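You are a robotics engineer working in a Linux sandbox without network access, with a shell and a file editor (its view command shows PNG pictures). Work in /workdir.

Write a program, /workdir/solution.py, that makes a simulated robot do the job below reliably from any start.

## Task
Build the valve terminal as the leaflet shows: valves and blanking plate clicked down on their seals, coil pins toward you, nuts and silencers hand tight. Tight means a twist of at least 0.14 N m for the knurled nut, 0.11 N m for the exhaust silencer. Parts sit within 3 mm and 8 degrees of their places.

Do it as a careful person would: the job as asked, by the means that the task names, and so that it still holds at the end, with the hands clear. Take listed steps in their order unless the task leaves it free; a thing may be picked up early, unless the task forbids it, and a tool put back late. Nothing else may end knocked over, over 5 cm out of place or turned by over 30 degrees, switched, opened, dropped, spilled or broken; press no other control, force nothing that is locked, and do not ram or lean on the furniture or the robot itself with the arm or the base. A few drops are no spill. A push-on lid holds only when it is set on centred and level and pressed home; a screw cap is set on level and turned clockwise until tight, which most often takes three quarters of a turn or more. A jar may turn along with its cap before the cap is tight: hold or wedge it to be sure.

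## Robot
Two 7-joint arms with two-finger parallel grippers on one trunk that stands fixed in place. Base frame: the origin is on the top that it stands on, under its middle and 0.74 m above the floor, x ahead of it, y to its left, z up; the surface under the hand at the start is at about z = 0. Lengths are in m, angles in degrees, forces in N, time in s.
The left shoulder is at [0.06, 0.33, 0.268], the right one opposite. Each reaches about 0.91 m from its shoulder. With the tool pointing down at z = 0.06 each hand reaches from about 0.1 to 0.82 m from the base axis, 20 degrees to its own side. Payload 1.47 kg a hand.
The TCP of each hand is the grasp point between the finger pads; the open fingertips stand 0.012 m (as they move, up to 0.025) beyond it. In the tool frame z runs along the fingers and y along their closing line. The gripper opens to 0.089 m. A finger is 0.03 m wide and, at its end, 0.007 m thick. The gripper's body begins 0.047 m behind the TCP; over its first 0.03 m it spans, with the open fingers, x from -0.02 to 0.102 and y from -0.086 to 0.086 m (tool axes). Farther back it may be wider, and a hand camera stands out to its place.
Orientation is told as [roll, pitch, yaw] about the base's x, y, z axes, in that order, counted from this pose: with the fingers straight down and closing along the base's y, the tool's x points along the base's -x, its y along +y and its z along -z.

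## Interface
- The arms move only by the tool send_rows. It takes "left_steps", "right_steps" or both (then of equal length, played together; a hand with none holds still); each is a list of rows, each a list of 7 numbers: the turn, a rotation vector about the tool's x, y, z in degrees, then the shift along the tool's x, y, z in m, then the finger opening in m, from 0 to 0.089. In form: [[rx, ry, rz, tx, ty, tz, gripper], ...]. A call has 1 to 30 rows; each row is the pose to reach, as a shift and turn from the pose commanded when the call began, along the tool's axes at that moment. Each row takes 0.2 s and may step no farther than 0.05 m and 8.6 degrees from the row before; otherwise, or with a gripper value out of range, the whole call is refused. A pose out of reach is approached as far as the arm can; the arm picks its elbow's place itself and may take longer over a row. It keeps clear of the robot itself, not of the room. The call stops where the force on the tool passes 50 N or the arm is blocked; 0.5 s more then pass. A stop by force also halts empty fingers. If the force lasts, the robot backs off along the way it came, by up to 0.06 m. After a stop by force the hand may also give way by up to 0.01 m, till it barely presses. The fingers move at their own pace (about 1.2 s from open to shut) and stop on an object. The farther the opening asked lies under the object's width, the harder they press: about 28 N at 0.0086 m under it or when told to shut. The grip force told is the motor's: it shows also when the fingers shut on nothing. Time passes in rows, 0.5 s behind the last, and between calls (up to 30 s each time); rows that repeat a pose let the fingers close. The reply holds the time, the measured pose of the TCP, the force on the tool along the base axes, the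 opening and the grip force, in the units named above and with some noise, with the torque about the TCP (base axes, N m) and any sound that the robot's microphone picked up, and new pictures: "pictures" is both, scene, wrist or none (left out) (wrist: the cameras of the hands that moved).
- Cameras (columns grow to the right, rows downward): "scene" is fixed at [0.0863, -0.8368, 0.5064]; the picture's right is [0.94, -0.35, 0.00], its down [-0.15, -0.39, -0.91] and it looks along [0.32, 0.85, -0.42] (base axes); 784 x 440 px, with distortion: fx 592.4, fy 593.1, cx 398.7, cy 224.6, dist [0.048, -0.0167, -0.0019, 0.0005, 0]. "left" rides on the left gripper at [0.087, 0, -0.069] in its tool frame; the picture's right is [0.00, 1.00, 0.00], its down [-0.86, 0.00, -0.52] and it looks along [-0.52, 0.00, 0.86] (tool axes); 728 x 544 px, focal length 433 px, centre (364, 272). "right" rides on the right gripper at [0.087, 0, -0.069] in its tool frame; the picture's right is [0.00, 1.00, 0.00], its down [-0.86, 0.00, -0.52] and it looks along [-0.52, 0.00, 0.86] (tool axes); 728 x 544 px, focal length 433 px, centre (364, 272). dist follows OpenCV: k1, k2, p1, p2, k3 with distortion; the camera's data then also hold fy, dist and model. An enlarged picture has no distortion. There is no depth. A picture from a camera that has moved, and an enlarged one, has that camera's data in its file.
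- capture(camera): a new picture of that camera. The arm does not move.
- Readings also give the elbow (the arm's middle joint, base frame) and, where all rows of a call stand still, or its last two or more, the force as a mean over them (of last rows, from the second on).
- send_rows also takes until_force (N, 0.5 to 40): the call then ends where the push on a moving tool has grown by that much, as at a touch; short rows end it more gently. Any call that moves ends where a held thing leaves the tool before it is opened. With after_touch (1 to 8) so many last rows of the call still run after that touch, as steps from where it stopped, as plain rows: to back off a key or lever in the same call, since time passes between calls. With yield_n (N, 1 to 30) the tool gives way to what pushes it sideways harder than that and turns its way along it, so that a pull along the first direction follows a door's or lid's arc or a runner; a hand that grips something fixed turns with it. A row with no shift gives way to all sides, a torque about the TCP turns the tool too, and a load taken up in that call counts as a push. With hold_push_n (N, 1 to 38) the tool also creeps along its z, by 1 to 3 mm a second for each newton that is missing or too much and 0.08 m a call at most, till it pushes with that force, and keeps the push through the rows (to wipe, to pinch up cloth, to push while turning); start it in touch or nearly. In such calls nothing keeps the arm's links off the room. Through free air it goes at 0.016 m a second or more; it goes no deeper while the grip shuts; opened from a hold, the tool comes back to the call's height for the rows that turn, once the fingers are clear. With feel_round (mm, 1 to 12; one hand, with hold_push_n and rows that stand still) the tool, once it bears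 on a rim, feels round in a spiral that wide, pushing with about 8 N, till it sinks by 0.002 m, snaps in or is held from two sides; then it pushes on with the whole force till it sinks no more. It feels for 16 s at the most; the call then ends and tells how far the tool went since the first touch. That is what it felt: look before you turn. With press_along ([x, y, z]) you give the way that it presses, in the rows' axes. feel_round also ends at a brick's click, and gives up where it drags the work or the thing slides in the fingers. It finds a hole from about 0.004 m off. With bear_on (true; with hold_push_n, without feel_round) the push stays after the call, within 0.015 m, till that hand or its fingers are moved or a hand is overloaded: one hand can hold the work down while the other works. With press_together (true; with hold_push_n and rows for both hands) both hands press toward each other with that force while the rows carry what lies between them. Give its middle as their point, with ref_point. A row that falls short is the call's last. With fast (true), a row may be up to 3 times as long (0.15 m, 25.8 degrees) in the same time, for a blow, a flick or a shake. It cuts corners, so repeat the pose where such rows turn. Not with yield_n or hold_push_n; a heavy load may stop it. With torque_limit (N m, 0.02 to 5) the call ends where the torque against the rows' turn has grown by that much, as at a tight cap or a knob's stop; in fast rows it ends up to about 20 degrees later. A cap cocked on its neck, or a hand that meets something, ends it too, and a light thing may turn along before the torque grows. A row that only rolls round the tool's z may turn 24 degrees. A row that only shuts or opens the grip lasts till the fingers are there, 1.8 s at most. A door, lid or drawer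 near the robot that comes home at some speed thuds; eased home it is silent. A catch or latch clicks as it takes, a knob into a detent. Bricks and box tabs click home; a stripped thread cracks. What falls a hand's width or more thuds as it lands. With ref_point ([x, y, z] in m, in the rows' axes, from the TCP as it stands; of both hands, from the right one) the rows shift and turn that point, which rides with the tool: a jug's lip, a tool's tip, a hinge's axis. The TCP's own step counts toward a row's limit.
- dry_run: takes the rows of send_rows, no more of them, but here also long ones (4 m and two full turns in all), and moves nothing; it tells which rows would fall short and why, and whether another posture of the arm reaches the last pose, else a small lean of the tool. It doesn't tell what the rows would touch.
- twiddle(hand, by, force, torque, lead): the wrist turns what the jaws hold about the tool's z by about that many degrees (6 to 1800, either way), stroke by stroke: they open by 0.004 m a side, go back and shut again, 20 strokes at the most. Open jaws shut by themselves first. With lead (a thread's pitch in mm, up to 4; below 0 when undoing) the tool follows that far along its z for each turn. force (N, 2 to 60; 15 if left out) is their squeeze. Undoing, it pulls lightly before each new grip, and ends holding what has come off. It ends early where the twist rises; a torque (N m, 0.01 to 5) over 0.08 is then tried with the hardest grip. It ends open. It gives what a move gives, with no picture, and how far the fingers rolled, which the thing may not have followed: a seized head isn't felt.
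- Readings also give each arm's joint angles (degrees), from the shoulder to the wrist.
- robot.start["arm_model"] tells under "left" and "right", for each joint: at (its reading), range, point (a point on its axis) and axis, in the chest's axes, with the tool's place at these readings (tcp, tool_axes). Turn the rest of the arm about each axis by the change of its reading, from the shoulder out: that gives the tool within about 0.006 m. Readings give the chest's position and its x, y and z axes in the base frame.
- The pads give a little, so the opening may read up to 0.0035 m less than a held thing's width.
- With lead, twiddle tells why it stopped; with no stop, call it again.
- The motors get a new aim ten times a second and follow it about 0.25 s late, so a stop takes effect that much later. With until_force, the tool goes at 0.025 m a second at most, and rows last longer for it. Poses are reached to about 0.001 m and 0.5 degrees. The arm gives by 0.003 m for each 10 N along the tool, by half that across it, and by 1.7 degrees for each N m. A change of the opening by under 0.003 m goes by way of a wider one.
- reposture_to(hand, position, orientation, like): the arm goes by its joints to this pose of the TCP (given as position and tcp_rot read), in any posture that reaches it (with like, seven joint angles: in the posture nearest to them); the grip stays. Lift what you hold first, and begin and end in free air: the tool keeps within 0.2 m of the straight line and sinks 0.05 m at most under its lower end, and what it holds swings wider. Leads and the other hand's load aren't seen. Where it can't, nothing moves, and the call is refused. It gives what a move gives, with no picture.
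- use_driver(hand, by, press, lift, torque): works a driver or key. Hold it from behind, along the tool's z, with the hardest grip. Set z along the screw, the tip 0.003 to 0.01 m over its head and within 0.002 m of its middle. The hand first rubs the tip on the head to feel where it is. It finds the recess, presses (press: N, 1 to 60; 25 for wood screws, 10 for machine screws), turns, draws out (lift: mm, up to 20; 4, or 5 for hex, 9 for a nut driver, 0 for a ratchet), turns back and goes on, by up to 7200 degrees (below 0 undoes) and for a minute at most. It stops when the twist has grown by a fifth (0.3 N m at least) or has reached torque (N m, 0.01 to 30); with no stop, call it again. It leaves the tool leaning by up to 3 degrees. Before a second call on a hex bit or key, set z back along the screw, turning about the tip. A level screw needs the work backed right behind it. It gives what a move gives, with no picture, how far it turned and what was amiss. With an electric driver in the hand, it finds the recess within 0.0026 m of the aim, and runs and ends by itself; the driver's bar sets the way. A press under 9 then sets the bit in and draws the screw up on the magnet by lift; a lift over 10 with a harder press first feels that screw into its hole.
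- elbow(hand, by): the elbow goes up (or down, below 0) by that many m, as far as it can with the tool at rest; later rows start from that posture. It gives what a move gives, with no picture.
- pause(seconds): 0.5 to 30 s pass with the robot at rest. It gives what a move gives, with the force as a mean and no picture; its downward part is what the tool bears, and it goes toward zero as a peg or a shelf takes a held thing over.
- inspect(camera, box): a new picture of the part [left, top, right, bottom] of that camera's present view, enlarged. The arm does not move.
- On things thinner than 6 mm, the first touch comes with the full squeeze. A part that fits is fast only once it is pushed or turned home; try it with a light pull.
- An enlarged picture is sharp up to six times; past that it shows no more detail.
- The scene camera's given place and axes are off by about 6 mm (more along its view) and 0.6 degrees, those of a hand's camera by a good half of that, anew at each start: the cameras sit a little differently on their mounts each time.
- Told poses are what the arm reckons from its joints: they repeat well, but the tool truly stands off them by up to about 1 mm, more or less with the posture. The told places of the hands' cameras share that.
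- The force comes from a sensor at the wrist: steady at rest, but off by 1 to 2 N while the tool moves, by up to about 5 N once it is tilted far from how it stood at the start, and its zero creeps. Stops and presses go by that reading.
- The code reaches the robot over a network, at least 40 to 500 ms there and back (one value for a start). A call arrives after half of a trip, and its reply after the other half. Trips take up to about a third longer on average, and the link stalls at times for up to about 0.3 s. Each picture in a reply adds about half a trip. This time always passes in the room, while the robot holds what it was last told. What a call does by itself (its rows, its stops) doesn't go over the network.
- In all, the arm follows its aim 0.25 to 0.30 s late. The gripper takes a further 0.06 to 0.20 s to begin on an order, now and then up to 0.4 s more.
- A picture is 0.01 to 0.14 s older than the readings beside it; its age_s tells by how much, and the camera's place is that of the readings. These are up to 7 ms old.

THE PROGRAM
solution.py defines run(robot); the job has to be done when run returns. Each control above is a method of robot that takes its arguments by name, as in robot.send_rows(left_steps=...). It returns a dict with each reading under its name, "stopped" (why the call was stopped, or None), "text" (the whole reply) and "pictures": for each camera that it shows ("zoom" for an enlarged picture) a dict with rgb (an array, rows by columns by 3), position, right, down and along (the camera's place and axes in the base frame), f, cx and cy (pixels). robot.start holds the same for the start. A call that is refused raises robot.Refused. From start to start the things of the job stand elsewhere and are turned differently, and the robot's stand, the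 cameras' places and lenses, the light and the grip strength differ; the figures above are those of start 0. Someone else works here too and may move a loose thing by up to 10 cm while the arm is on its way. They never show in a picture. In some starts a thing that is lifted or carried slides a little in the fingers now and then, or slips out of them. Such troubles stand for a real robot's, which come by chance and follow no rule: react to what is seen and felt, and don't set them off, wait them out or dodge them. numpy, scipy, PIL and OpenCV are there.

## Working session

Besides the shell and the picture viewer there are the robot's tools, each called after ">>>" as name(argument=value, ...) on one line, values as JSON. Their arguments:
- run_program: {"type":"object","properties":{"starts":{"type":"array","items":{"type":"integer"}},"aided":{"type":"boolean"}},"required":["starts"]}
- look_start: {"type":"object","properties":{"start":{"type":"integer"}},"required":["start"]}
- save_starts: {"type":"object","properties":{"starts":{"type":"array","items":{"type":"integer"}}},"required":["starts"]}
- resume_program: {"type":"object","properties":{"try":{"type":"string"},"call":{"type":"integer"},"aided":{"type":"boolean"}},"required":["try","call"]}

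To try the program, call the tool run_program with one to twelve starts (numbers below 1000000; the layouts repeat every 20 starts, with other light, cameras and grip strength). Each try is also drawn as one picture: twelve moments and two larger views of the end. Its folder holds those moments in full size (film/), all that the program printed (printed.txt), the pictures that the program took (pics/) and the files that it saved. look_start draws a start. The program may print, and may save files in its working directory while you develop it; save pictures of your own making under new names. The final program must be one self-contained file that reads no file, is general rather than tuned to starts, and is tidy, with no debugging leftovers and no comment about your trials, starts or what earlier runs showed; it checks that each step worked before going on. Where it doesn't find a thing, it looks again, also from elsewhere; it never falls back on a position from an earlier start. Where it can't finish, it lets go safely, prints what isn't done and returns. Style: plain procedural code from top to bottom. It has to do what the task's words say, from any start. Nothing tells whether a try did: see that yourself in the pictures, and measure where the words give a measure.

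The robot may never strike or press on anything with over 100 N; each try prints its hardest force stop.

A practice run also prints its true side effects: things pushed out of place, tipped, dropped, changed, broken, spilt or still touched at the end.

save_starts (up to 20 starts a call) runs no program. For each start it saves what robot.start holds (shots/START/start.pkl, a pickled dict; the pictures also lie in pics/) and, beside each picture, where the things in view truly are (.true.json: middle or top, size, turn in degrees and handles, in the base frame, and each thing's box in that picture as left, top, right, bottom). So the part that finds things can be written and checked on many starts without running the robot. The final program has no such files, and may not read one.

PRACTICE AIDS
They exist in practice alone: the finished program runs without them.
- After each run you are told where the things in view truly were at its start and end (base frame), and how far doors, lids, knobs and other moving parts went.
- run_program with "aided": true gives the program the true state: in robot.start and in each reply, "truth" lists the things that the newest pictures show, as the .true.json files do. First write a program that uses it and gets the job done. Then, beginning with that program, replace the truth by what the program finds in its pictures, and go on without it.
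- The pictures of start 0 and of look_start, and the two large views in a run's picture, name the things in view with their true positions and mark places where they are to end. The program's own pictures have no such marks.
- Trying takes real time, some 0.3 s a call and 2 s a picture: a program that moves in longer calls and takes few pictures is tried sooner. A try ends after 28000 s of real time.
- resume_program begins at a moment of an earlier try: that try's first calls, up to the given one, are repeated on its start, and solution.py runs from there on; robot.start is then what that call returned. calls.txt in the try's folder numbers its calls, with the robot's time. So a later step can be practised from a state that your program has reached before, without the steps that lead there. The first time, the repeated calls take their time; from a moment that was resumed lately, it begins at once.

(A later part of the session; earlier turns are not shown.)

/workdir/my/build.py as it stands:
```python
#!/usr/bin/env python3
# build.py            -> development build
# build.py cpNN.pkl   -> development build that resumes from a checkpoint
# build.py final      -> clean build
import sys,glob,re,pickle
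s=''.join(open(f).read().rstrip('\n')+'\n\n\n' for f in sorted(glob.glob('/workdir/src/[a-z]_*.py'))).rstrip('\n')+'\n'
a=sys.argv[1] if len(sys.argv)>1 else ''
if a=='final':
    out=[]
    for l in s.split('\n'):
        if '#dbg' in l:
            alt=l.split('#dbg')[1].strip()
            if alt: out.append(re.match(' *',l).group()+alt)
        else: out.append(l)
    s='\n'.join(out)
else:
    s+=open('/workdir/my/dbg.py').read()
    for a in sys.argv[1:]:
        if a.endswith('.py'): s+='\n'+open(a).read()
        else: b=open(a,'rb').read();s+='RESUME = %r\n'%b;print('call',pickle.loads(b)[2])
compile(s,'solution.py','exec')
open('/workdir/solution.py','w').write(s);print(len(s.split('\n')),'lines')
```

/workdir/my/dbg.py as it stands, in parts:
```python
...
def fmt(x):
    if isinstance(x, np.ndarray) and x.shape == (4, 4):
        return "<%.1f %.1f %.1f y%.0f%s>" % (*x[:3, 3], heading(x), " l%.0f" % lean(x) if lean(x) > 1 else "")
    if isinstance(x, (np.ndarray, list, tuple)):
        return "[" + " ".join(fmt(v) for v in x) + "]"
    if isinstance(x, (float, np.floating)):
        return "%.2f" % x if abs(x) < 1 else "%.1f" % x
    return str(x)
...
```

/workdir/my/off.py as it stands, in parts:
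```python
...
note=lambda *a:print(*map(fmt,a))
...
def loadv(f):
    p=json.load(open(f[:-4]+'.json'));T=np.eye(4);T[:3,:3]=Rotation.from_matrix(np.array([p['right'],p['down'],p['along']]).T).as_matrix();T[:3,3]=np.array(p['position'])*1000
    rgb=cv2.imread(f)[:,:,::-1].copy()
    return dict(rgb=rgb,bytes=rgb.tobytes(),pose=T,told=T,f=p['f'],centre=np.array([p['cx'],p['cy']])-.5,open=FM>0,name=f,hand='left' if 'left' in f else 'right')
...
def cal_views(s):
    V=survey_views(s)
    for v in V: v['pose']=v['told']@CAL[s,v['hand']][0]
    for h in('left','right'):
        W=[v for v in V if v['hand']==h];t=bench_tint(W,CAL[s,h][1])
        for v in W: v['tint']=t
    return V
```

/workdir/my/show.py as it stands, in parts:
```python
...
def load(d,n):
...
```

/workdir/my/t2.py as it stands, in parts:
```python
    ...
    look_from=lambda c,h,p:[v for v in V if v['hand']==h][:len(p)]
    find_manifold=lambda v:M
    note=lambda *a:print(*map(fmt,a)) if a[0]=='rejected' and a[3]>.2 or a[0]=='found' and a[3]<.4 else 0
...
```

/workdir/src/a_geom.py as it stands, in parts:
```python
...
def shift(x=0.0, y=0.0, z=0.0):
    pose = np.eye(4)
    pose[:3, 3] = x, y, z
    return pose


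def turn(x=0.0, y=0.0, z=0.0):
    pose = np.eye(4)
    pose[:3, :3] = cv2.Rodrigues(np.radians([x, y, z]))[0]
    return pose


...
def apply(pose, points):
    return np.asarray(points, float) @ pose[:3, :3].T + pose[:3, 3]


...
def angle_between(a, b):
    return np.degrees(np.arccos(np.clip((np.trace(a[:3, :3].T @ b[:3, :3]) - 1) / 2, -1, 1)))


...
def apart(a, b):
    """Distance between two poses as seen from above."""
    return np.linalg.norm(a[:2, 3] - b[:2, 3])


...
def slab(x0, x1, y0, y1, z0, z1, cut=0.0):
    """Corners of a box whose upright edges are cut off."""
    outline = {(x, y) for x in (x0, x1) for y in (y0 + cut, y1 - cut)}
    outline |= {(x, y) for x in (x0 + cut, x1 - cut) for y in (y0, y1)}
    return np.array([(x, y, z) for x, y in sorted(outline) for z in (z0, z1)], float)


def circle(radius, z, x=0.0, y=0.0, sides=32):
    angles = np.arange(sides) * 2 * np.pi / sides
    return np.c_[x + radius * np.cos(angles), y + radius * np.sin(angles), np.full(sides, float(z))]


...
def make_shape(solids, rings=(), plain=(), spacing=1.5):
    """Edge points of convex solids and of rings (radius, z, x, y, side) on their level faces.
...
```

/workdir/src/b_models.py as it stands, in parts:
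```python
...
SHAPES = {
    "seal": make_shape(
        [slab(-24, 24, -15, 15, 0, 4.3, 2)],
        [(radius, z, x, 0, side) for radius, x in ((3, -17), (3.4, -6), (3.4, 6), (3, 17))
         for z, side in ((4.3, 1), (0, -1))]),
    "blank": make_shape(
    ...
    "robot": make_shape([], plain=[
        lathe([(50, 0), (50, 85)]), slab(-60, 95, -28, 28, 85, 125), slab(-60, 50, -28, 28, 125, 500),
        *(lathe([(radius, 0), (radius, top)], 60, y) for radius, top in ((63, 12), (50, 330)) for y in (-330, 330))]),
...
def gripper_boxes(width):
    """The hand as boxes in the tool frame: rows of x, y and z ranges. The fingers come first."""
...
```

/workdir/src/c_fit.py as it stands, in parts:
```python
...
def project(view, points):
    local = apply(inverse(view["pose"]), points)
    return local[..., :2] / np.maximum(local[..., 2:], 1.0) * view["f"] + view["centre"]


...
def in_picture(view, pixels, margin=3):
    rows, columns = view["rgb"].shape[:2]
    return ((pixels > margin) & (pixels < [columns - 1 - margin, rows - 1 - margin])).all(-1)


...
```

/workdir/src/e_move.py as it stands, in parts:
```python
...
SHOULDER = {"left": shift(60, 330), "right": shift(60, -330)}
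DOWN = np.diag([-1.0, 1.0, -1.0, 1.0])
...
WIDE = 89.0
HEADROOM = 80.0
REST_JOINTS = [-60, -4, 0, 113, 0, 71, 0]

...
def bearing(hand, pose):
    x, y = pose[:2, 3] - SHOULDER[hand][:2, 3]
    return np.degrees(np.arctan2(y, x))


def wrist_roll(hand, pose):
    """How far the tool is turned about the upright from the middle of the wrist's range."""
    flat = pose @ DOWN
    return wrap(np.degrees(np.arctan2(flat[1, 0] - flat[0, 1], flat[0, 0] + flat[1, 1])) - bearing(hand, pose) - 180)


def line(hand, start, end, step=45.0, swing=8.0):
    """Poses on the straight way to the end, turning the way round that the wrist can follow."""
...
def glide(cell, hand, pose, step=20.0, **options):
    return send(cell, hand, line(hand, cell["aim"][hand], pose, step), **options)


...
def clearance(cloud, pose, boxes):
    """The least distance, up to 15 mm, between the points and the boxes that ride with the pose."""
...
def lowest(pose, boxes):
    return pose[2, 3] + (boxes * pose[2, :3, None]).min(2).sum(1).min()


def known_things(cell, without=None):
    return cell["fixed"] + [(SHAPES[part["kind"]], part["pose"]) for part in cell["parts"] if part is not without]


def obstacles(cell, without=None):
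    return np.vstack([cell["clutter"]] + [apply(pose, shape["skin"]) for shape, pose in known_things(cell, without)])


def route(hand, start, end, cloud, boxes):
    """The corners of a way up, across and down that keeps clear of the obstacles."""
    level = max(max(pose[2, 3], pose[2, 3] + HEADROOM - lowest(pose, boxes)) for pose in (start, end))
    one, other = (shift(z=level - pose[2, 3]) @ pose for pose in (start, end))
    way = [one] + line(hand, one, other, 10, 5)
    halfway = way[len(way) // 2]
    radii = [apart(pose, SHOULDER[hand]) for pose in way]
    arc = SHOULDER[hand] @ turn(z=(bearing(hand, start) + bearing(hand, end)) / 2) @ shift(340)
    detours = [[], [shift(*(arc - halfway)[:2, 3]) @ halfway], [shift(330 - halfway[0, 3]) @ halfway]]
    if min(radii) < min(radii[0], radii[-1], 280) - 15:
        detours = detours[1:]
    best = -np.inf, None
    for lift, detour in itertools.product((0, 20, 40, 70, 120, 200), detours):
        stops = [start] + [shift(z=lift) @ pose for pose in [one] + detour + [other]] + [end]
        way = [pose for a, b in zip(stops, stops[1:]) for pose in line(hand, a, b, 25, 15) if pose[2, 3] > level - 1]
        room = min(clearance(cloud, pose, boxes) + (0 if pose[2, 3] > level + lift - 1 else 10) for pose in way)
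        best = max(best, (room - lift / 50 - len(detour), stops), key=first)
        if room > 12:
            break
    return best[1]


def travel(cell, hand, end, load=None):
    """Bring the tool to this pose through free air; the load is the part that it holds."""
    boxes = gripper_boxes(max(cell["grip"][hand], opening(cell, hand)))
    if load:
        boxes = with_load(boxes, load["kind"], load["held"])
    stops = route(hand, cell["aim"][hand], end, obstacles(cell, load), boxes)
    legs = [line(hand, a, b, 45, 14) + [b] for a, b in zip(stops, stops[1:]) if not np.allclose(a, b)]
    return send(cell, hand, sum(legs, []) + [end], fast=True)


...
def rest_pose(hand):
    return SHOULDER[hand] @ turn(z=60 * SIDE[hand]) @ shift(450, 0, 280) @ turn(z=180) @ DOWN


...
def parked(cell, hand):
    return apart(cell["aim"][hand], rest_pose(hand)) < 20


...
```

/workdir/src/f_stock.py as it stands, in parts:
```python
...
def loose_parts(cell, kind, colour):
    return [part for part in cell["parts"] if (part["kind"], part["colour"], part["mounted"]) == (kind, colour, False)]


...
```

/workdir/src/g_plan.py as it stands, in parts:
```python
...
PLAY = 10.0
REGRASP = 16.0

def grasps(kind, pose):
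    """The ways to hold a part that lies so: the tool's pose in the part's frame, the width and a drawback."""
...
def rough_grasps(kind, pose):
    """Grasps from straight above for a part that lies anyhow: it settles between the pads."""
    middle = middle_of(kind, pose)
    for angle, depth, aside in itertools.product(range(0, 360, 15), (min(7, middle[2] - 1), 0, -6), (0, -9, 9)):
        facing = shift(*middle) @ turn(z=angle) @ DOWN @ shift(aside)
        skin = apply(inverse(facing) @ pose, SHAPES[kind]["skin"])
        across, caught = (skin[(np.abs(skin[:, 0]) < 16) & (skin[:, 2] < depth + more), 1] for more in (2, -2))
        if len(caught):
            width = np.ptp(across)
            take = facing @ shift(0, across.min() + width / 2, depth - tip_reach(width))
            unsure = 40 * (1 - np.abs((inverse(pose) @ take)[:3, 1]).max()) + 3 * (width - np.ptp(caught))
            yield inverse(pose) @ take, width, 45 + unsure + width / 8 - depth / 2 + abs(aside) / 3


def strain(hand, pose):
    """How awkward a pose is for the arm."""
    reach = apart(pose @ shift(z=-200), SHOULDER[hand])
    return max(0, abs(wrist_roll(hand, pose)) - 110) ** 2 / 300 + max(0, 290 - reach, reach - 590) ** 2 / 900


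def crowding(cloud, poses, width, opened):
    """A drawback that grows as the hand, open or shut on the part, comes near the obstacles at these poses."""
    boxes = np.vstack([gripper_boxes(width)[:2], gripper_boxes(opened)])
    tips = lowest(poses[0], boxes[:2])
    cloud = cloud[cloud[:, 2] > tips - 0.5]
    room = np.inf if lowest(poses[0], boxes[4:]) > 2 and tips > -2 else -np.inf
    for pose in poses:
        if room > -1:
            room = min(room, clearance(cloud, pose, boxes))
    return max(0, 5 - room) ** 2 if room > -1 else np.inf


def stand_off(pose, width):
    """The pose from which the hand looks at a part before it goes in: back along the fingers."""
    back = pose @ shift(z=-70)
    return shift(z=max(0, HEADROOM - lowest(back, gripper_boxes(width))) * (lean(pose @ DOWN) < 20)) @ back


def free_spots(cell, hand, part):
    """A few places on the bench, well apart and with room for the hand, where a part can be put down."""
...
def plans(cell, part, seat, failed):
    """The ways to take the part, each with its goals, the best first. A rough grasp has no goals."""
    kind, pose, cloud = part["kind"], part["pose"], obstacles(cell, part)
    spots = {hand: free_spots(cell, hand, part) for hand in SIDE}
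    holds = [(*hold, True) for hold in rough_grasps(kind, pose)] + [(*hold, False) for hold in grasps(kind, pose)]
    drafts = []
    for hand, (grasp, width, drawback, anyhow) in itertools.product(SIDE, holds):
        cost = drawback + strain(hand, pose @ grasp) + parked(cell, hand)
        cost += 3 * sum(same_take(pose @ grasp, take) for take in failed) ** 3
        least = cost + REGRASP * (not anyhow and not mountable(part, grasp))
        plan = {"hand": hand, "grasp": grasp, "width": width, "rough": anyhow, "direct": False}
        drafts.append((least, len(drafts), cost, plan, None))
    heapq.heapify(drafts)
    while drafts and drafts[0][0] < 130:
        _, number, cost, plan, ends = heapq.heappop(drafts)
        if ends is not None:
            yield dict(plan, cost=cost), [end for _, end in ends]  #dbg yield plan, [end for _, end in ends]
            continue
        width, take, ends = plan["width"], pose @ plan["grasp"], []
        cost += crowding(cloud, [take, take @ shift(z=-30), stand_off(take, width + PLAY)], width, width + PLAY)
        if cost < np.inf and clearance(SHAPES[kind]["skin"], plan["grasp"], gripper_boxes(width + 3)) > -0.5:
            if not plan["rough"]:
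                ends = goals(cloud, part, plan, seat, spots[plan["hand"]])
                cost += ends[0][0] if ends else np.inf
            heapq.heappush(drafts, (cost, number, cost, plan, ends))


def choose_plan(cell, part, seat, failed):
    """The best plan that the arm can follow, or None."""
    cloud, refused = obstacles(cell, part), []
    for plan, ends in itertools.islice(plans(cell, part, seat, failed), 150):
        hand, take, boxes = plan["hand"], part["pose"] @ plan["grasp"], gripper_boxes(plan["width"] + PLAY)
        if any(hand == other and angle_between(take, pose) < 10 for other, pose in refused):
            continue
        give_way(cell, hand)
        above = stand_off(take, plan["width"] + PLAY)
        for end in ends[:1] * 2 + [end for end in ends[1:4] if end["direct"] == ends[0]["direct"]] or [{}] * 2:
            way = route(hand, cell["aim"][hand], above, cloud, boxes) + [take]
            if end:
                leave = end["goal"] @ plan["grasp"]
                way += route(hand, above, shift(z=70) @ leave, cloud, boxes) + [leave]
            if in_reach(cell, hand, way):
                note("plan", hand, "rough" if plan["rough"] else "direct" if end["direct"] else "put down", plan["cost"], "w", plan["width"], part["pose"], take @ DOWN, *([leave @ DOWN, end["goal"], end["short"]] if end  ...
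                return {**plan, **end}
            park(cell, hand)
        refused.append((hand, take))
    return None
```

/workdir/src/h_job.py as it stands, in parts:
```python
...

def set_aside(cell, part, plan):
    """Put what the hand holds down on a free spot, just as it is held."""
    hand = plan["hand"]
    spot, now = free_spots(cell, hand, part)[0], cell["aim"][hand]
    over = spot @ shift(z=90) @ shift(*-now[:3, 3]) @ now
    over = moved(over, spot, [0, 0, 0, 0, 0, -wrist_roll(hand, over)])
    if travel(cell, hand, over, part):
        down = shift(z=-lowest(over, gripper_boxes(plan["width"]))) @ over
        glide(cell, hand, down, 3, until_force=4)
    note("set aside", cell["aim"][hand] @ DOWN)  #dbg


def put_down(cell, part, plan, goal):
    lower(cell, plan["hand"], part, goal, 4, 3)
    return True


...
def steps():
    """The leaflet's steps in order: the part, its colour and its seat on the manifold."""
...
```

```bash
cd /workdir; python3 - <<'E'
def sub(f,a,b,n=1):
    s=open('src/'+f).read(); assert s.count(a)>=1,(f,a); assert n!=1 or s.count(a)==1,(f,a); open('src/'+f,'w').write(s.replace(a,b))
def body(f,a,b,new):
    s=open('src/'+f).read(); i=s.index(a);j=s.index(b,i); open('src/'+f,'w').write(s[:i]+new+s[j:])
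body('e_move.py','def obstacles(','def travel(','''def obstacles(cell, without=None):
    skins = [apply(pose, shape["skin"]) for shape, pose in known_things(cell, without)]
    return np.vstack([cell["clutter"], ARM_ROOM] + skins)


def detours(hand, start, end):
    """Lists of stops between two poses: none, one on an arc round the shoulder, or one over the middle of the bench."""
    way = [start] + line(hand, start, end, 10, 5)
    halfway, radii = way[len(way) // 2], [apart(pose, SHOULDER[hand]) for pose in way]
    arc = SHOULDER[hand] @ turn(z=(bearing(hand, start) + bearing(hand, end)) / 2) @ shift(360)
    choices = [[], [shift(*(arc - halfway)[:2, 3]) @ halfway], [shift(330 - halfway[0, 3]) @ halfway]]
    return choices[1:] if min(radii) < min(radii[0], radii[-1], 280) - 15 else choices


def route(hand, start, end, cloud, boxes):
    """The corners of a way up, across and down that keeps clear of the obstacles."""
    best = np.inf, None
    for lift in (0, 20, 40, 70, 120, 200):
        one, other = (shift(z=max(0, HEADROOM + lift - lowest(pose, boxes))) @ pose for pose in (start, end))
        for detour in detours(hand, one, other):
            stops, cost = [start, one, *detour, other, end], lift / 4 + 10 * len(detour)
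            for pose in (pose for a, b in zip(stops, stops[1:]) for pose in line(hand, a, b, 25, 15)):
                if cost < best[0] and lowest(pose, boxes) > HEADROOM - 15:
                    cost += max(0, 12 - clearance(cloud, pose, boxes)) ** 3 / 10
            best = min(best, (cost, stops), key=first)
    return best[1]


''')
sub('e_move.py','REST_JOINTS = [-60, -4, 0, 113, 0, 71, 0]','''REST_JOINTS = [-60, -5, 0, 114, 0, 71, 0]
# The room round each arm's column and shoulder that the robot keeps its hands out of.
ARM_ROOM = np.vstack([circle(75 if z < 200 else 100, z, 60, y) for z in range(0, 520, 10) for y in (-330, 330)])''')
body('g_plan.py','def strain(','def crowding(','''def strain(hand, pose):
    """How awkward a pose is for the arm."""
    wrist = pose @ shift(z=-247)
    reach, squeeze = apart(wrist, SHOULDER[hand]), 220 - min(apart(wrist, shoulder) for shoulder in SHOULDER.values())
    return (max(0, abs(wrist_roll(hand, pose)) - 110) ** 2 / 300 + max(0, 290 - reach) ** 2 / 900
            + max(0, reach - 580) ** 2 / 300 + max(0, squeeze) ** 2 / 40)


''')
sub('g_plan.py','45 + unsure + width / 8','unsure + width / 8')
sub('g_plan.py','''    holds = [(*hold, True) for hold in rough_grasps(kind, pose)] + [(*hold, False) for hold in grasps(kind, pose)]
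''','''    holds = [(*hold, anyhow) for hold in grasps(kind, pose) for anyhow in (False, True)]
    holds += [(*hold, True) for hold in rough_grasps(kind, pose)]
''')
sub('g_plan.py','cost = drawback + strain(hand, pose @ grasp) + parked(cell, hand)','cost = drawback + ROUGH * anyhow + strain(hand, pose @ grasp) + parked(cell, hand)')
sub('g_plan.py','REGRASP = 16.0','''# The drawbacks of putting a part down to take it anew, and of just moving it into the open to look at it again.
REGRASP, ROUGH = 16.0, 55.0''')
sub('g_plan.py','drafts[0][0] < 130','drafts[0][0] < 200')
sub('g_plan.py','hand == other and angle_between(take, pose) < 10 for','hand == other and angle_between(take, pose) < 10 and apart(take, pose) < 6 for')
body('h_job.py','def set_aside(','def put_down(','''def set_aside(cell, part, plan):
    """Put what the hand holds down on a free spot, just as it is held."""
    hand, width, cloud, now = plan["hand"], plan["width"], obstacles(cell, part), cell["aim"][plan["hand"]]
    low = shift(*-now[:2, 3], -lowest(now, gripper_boxes(width))) @ now
    leave = min((spot @ turn(z=angle) @ low for spot in free_spots(cell, hand, part) for angle in range(0, 360, 30)),
                key=lambda pose: strain(hand, pose) + crowding(cloud, [pose, pose @ shift(z=-65)], width, WIDE)
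                + apart(pose, now) / 100 + angle_between(pose, now) / 90)
    if travel(cell, hand, shift(z=60) @ leave, part):
        glide(cell, hand, leave, 3, until_force=4)
    note("set aside", cell["aim"][hand] @ DOWN)  #dbg


''')
E
cat > my/t9.py <<'E'
exec(open('/workdir/my/off.py').read())
def state(f):
    c,n,_=pickle.load(open(f,'rb'));c['fixed']=[(SHAPES[k],p) for k,p in c['fixed']];c['clutter']=c['clutter'].astype(float);return c,steps()[-n]
if __name__=='__main__':
  for f in sys.argv[1:]:
    c,(kind,col,seat)=state('runs/'+f);seat=c['manifold']@seat
    for part in loose_parts(c,kind,col):
        t0=time.time();print(kind,fmt(part['pose']))
        for plan,ends in itertools.islice(plans(c,part,seat,[]),6):
            take=part['pose']@plan['grasp'];print('  ',plan['hand'],plan['rough'],'%.0f'%plan['cost'],plan['width'],fmt(take@DOWN),fmt(apply(take,(0,0,-247))),ends and ends[0]['direct'],'%.1f'%(time.time()-t0))
        t0=time.time();print([fmt(p@DOWN) for p in route(plan['hand'],rest_pose(plan['hand']),stand_off(take,40),obstacles(c,part),gripper_boxes(40))],time.time()-t0)
E
python3 my/t9.py 013_start20/cp13.pkl 013_start21/cp17.pkl 013_start31/cp06.pkl
```

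```text
coil <98.4 -234.3 0.0 y90>Traceback (most recent call last):
  File "/workdir/my/t9.py", line 11, in <module>
    t0=time.time();print([fmt(p@DOWN) for p in route(plan['hand'],rest_pose(plan['hand']),stand_off(take,40),obstacles(c,part),gripper_boxes(40))],time.time()-t0)
                                                     ^^^^
NameError: name 'plan' is not defined. Did you mean: 'plans'?
```

```bash
cd /workdir; cat > my/t7.py <<'E'
exec(open('/workdir/my/off.py').read())
ims=[]
S=make_shape(SHAPES['robot']['solids'],spacing=4)
def add(v):
    im=(255*(v['rgb'][:,:,::-1]/255)**.6).astype(np.uint8).copy()
    U=project(v,S['edges'][S['edges'][:,12]>0,:3])
    for u in U[in_picture(v,U)]: im[int(u[1]),int(u[0])]=(0,0,255)
    ims.append(cv2.copyMakeBorder(im,0,544-im.shape[0],0,784-im.shape[1],0))
for s in (12,10): add(loadv(glob.glob(f'shots/{s}/pics/*scene.png')[0]))
for s in (13,):
    V=cal_views(s)
    V.sort(key=lambda v:np.linalg.norm(project(v,np.array([30,0,100.]))-(364,200)))
    add(V[0]);add(V[1])
cv2.imwrite('my/t.png',np.vstack([np.hstack(ims[i:i+2]) for i in range(0,4,2)]))
E
python3 my/t7.py
```

```text
(no output)
```

View /workdir/my/t.png

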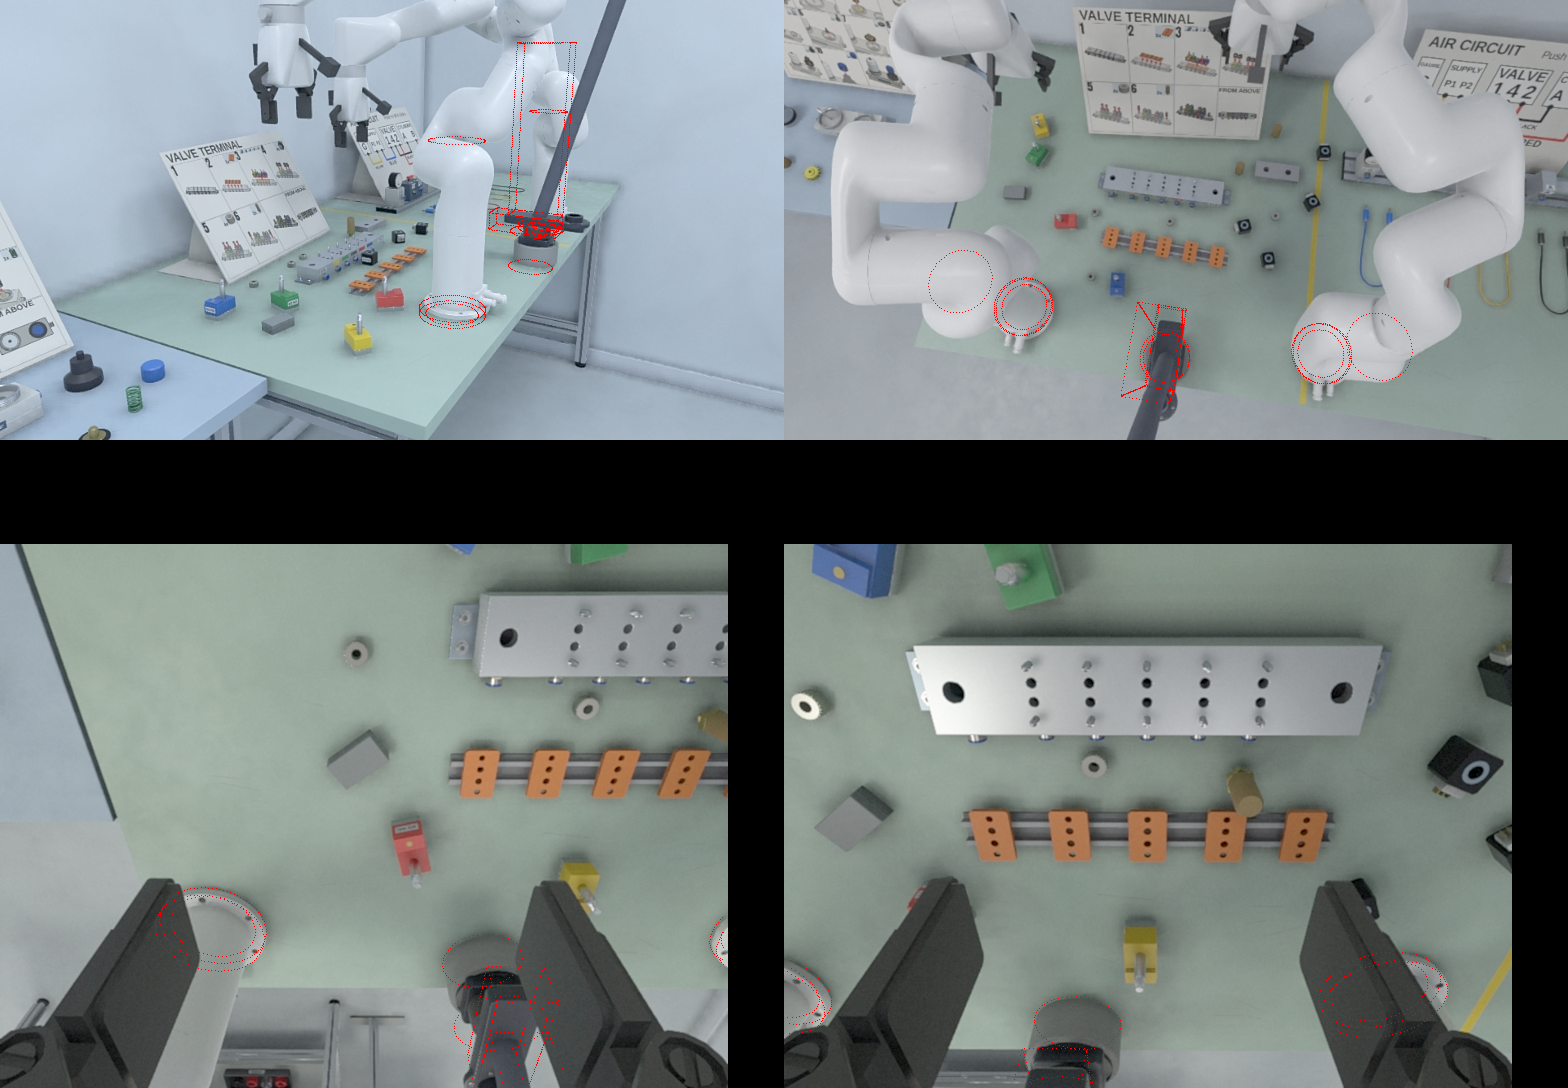

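```bash
cd /workdir; python3 - <<'E'
s=open('src/b_models.py').read()
s=s.replace('slab(-60, 95, -28, 28, 85, 125), slab(-60, 50, -28, 28, 125, 500),','slab(-60, 72, -24, 24, 85, 123), np.vstack([circle(26, 120, -20), circle(26, 600, -160)]),')
open('src/b_models.py','w').write(s)
E
python3 my/t9.py 013_start20/cp13.pkl 013_start21/cp17.pkl 013_start31/cp06.pkl;  (python3 my/t2.py 1 2 3 5 6 9 > /tmp/a.txt 2>&1 &  /usr/bin/env time -v python3 my/t2.py 10 12 13 15 17 19 > /tmp/b.txt 2>&1 || python3 my/t2.py 10 12 13 15 17 19 > /tmp/b.txt 2>&1; wait); cat /tmp/a.txt /tmp/b.txt | grep -E "sea:|^[0-9]|Maximum"
```

```text
coil <98.4 -234.3 0.0 y90>
   right False 27 28 <98.4 -225.3 29.8 y-90 l30> [98.7 -101.8 243.7] False 0.6
   left False 28 28 <98.4 -216.6 32.7 y90 l45> [98.9 -42.0 207.3] False 0.9
   right False 29 28 <98.4 -221.8 36.6 y-90 l30> [98.7 -98.3 250.5] False 0.9
   right False 31 28 <98.4 -214.0 32.1 y-90 l30> [98.7 -90.5 246.0] False 1.2
   left False 34 28 <98.4 -210.3 29.0 y90 l45> [98.9 -35.6 203.6] False 1.6
   right False 36 28 <98.4 -223.0 39.0 y-90 l45> [98.8 -48.3 213.7] False 1.8
['<285.0 -719.7 280.0 y120>', '<285.0 -719.7 280.0 y120>', '<416.4 -279.4 208.4 y-164 l23>', '<98.5 -173.5 136.8 y-90 l45>', '<98.5 -173.5 88.5 y-90 l45>'] 0.17740821838378906
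nut <101.2 173.0 0.0 y-0>
   right False 25 18.6 <98.8 175.1 28.9 y140 l15> [147.7 134.0 267.5] False 1.7
   right False 26 18.6 <99.1 174.8 29.8 y140 l15> [148.0 133.7 268.3] False 3.8
   right False 27 18.6 <103.4 171.2 30.0 y-40 l30> [198.0 91.8 243.9] False 5.1
   right False 27 18.6 <100.7 170.2 30.0 y-100 l30> [79.3 48.6 243.9] False 5.1
   left False 27 18.6 <101.7 170.2 30.0 y100 l30> [123.2 48.6 243.9] False 5.1
   right False 27 18.6 <103.9 172.0 30.0 y-20 l30> [219.9 129.8 243.9] False 5.1
['<285.0 -719.7 280.0 y120>', '<285.0 -719.7 280.0 y120>', '<330.0 -275.0 193.2 y-129 l15>', '<136.8 160.1 108.4 y-20 l30>', '<136.8 160.1 90.6 y-20 l30>'] 0.07422852516174316
valve <166.8 353.0 0.0 y-128>
   left False 31 30 <171.4 358.9 30.9 y-128 l30> [248.1 455.7 244.8] False 2.0
   left False 32 50 <180.3 342.4 29.8 y142 l30> [277.1 265.7 243.7] False 2.4
   left False 35 10 <170.9 348.0 57.9 y-168 l45> [342.0 383.1 232.6] False 4.5
   left False 35 10 <171.0 344.5 57.9 y172 l45> [343.8 319.1 232.6] False 4.6
   left False 36 10 <169.7 351.2 57.9 y-148 l45> [318.4 442.7 232.6] False 4.6
   left False 36 50 <182.2 340.8 27.4 y-38 l45> [319.1 232.4 202.1] False 4.6
['<285.0 719.7 280.0 y-120>', '<285.0 719.7 280.0 y-120>', '<221.0 310.1 107.6 y-38 l45>', '<221.0 310.1 76.9 y-38 l45>'] 0.034761667251586914
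```

```bash
cd /workdir; tail -3 /tmp/a.txt; sed -i "s/    find_manifold=lambda v:M/    find_manifold=lambda v:M;unwind=lambda *a:0/" my/t2.py; echo "import resource;print('Maximum',resource.getrusage(0).ru_maxrss//1000)" >> my/t2.py; (python3 my/t2.py 1 2 3 5 6 9 > /tmp/a.txt 2>&1 & python3 my/t2.py 10 12 13 15 17 19 > /tmp/b.txt 2>&1; wait); cat /tmp/a.txt /tmp/b.txt | grep -E "sea:|^[0-9]|Maximum|Error"
```

```text
    way = SIDE[hand] * np.sign(cell["reading"][hand + "_joint angles"][6])
                               ~~~~^^^^^^^^^^^
KeyError: 'reading'
1 20 [] t 13
   sea:r1 sea:r1 sea:r4 sea:r1 sea:r21*t15 bla:l1 val:r1 val:l2 val:l1 val:l28*t30 coi:l2 coi:l4s coi:r2 coi:l25*t30 nut:l1 nut:l1 nut:r26*t15 nut:r2 sil:l1 sil:l1 t 14
2 20 [] t 14
   sea:l1 sea:l1 sea:r1 sea:r2 sea:r1 bla:l1 val:r9 val:l23 val:l1 val:l1 coi:r2 coi:r17 coi:l20*t15 coi:r7s nut:l1 nut:l1 nut:l4 nut:l29*t30 sil:l1 sil:l1 t 11
3 20 [] t 14
   sea:r1 sea:r4 sea:r6 sea:r1 sea:l1 bla:l1 val:l2 val:l2 val:l4 val:r24*t15 coi:l2 coi:l10 coi:r8 coi:r3s nut:l1 nut:l1 nut:l1 nut:l1 sil:r1 sil:r1 t 14
5 20 [] t 15
   sea:r7 sea:r1 sea:r1 sea:r1 sea:r10 bla:l1 val:l1 val:r7 val:r14 val:l30*t30 coi:l13 coi:r9 coi:r3 coi:r6s nut:l1 nut:l1 nut:l1 nut:l1 sil:r20*t15 sil:r2 t 16
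6 20 [] t 14
   sea:r1 sea:r1 sea:r1 sea:l1 sea:l1 bla:l1 val:l1 val:l22*t15 val:l2 val:l1 coi:r5 coi:l66ROUGH coi:l4 coi:r3s nut:l1 nut:l1 nut:r1 nut:r1 sil:l3 sil:r1 t 15
9 20 [] t 13
   sea:l5 sea:l1 sea:r1 sea:r1 sea:r14 bla:l1 val:l1 val:l27*t30 val:l2 val:l3 coi:l2 coi:l3s coi:r4 coi:r3s nut:l1 nut:r24*t15 nut:r1 nut:l1 sil:l1 sil:r24*t30 t 11
Maximum 323
10 20 [] t 12
   sea:r1 sea:l1 sea:r1 sea:r1 sea:r1 bla:l1 val:l2 val:l1 val:l7 val:r4 coi:l2 coi:l3s coi:r4 coi:r5s nut:l1 nut:r2 nut:r1 nut:r25*t15 sil:l1 sil:r1 t 9
12 20 [] t 14
   sea:l16 sea:l6 sea:l2 sea:l1 sea:l20 bla:l1 val:l4 val:l1 val:l28*t30 val:l2 coi:l15 coi:l3s coi:l2 coi:l13 nut:l1 nut:l1 nut:r11 nut:l1 sil:l1 sil:l1 t 12
13 20 ['MISS valve'] t 15
   sea:r1 sea:r1 sea:l7 sea:l1 sea:l1 bla:l1 val:l1 val:r19 val:r2 val:r1 coi:r2 coi:r6s coi:l30*t45 coi:r16s nut:l4 nut:l1 nut:l1 nut:l1 sil:l1 sil:r1 t 14
15 20 [] t 13
   sea:l2 sea:l1 sea:l1 sea:l20 sea:l1 bla:l1 val:l2 val:r25*t30 val:r2 val:r2 coi:r2 coi:l25*t30 coi:r31*t45 coi:r3s nut:l7 nut:r2 nut:r1 nut:l28*t30 sil:l1 sil:l20*t15 t 12
17 20 [] t 13
   sea:l7 sea:l3 sea:l2 sea:l8 sea:l5 bla:l1 val:l1 val:l1 val:l27*t30 val:l2 coi:l8 coi:l3s coi:l3 coi:r3s nut:l1 nut:l1 nut:l1 nut:l3 sil:l1 sil:l1 t 16
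19 20 [] t 15
   sea:l1 sea:l1 sea:l1 sea:l1 sea:l3 bla:r1 val:r1 val:r28*t30 val:l2 val:l1 coi:r2 coi:r9s coi:l5 coi:r22*t15 nut:l1 nut:l9 nut:r5 nut:l14 sil:l1 sil:r1 t 11
Maximum 323
```

```bash
cd /workdir; python3 my/build.py; (while sleep 60; do free -m | sed -n 2p; done > /tmp/mem.log 2>&1 &) ; sleep 1
```

```text
1737 lines
```

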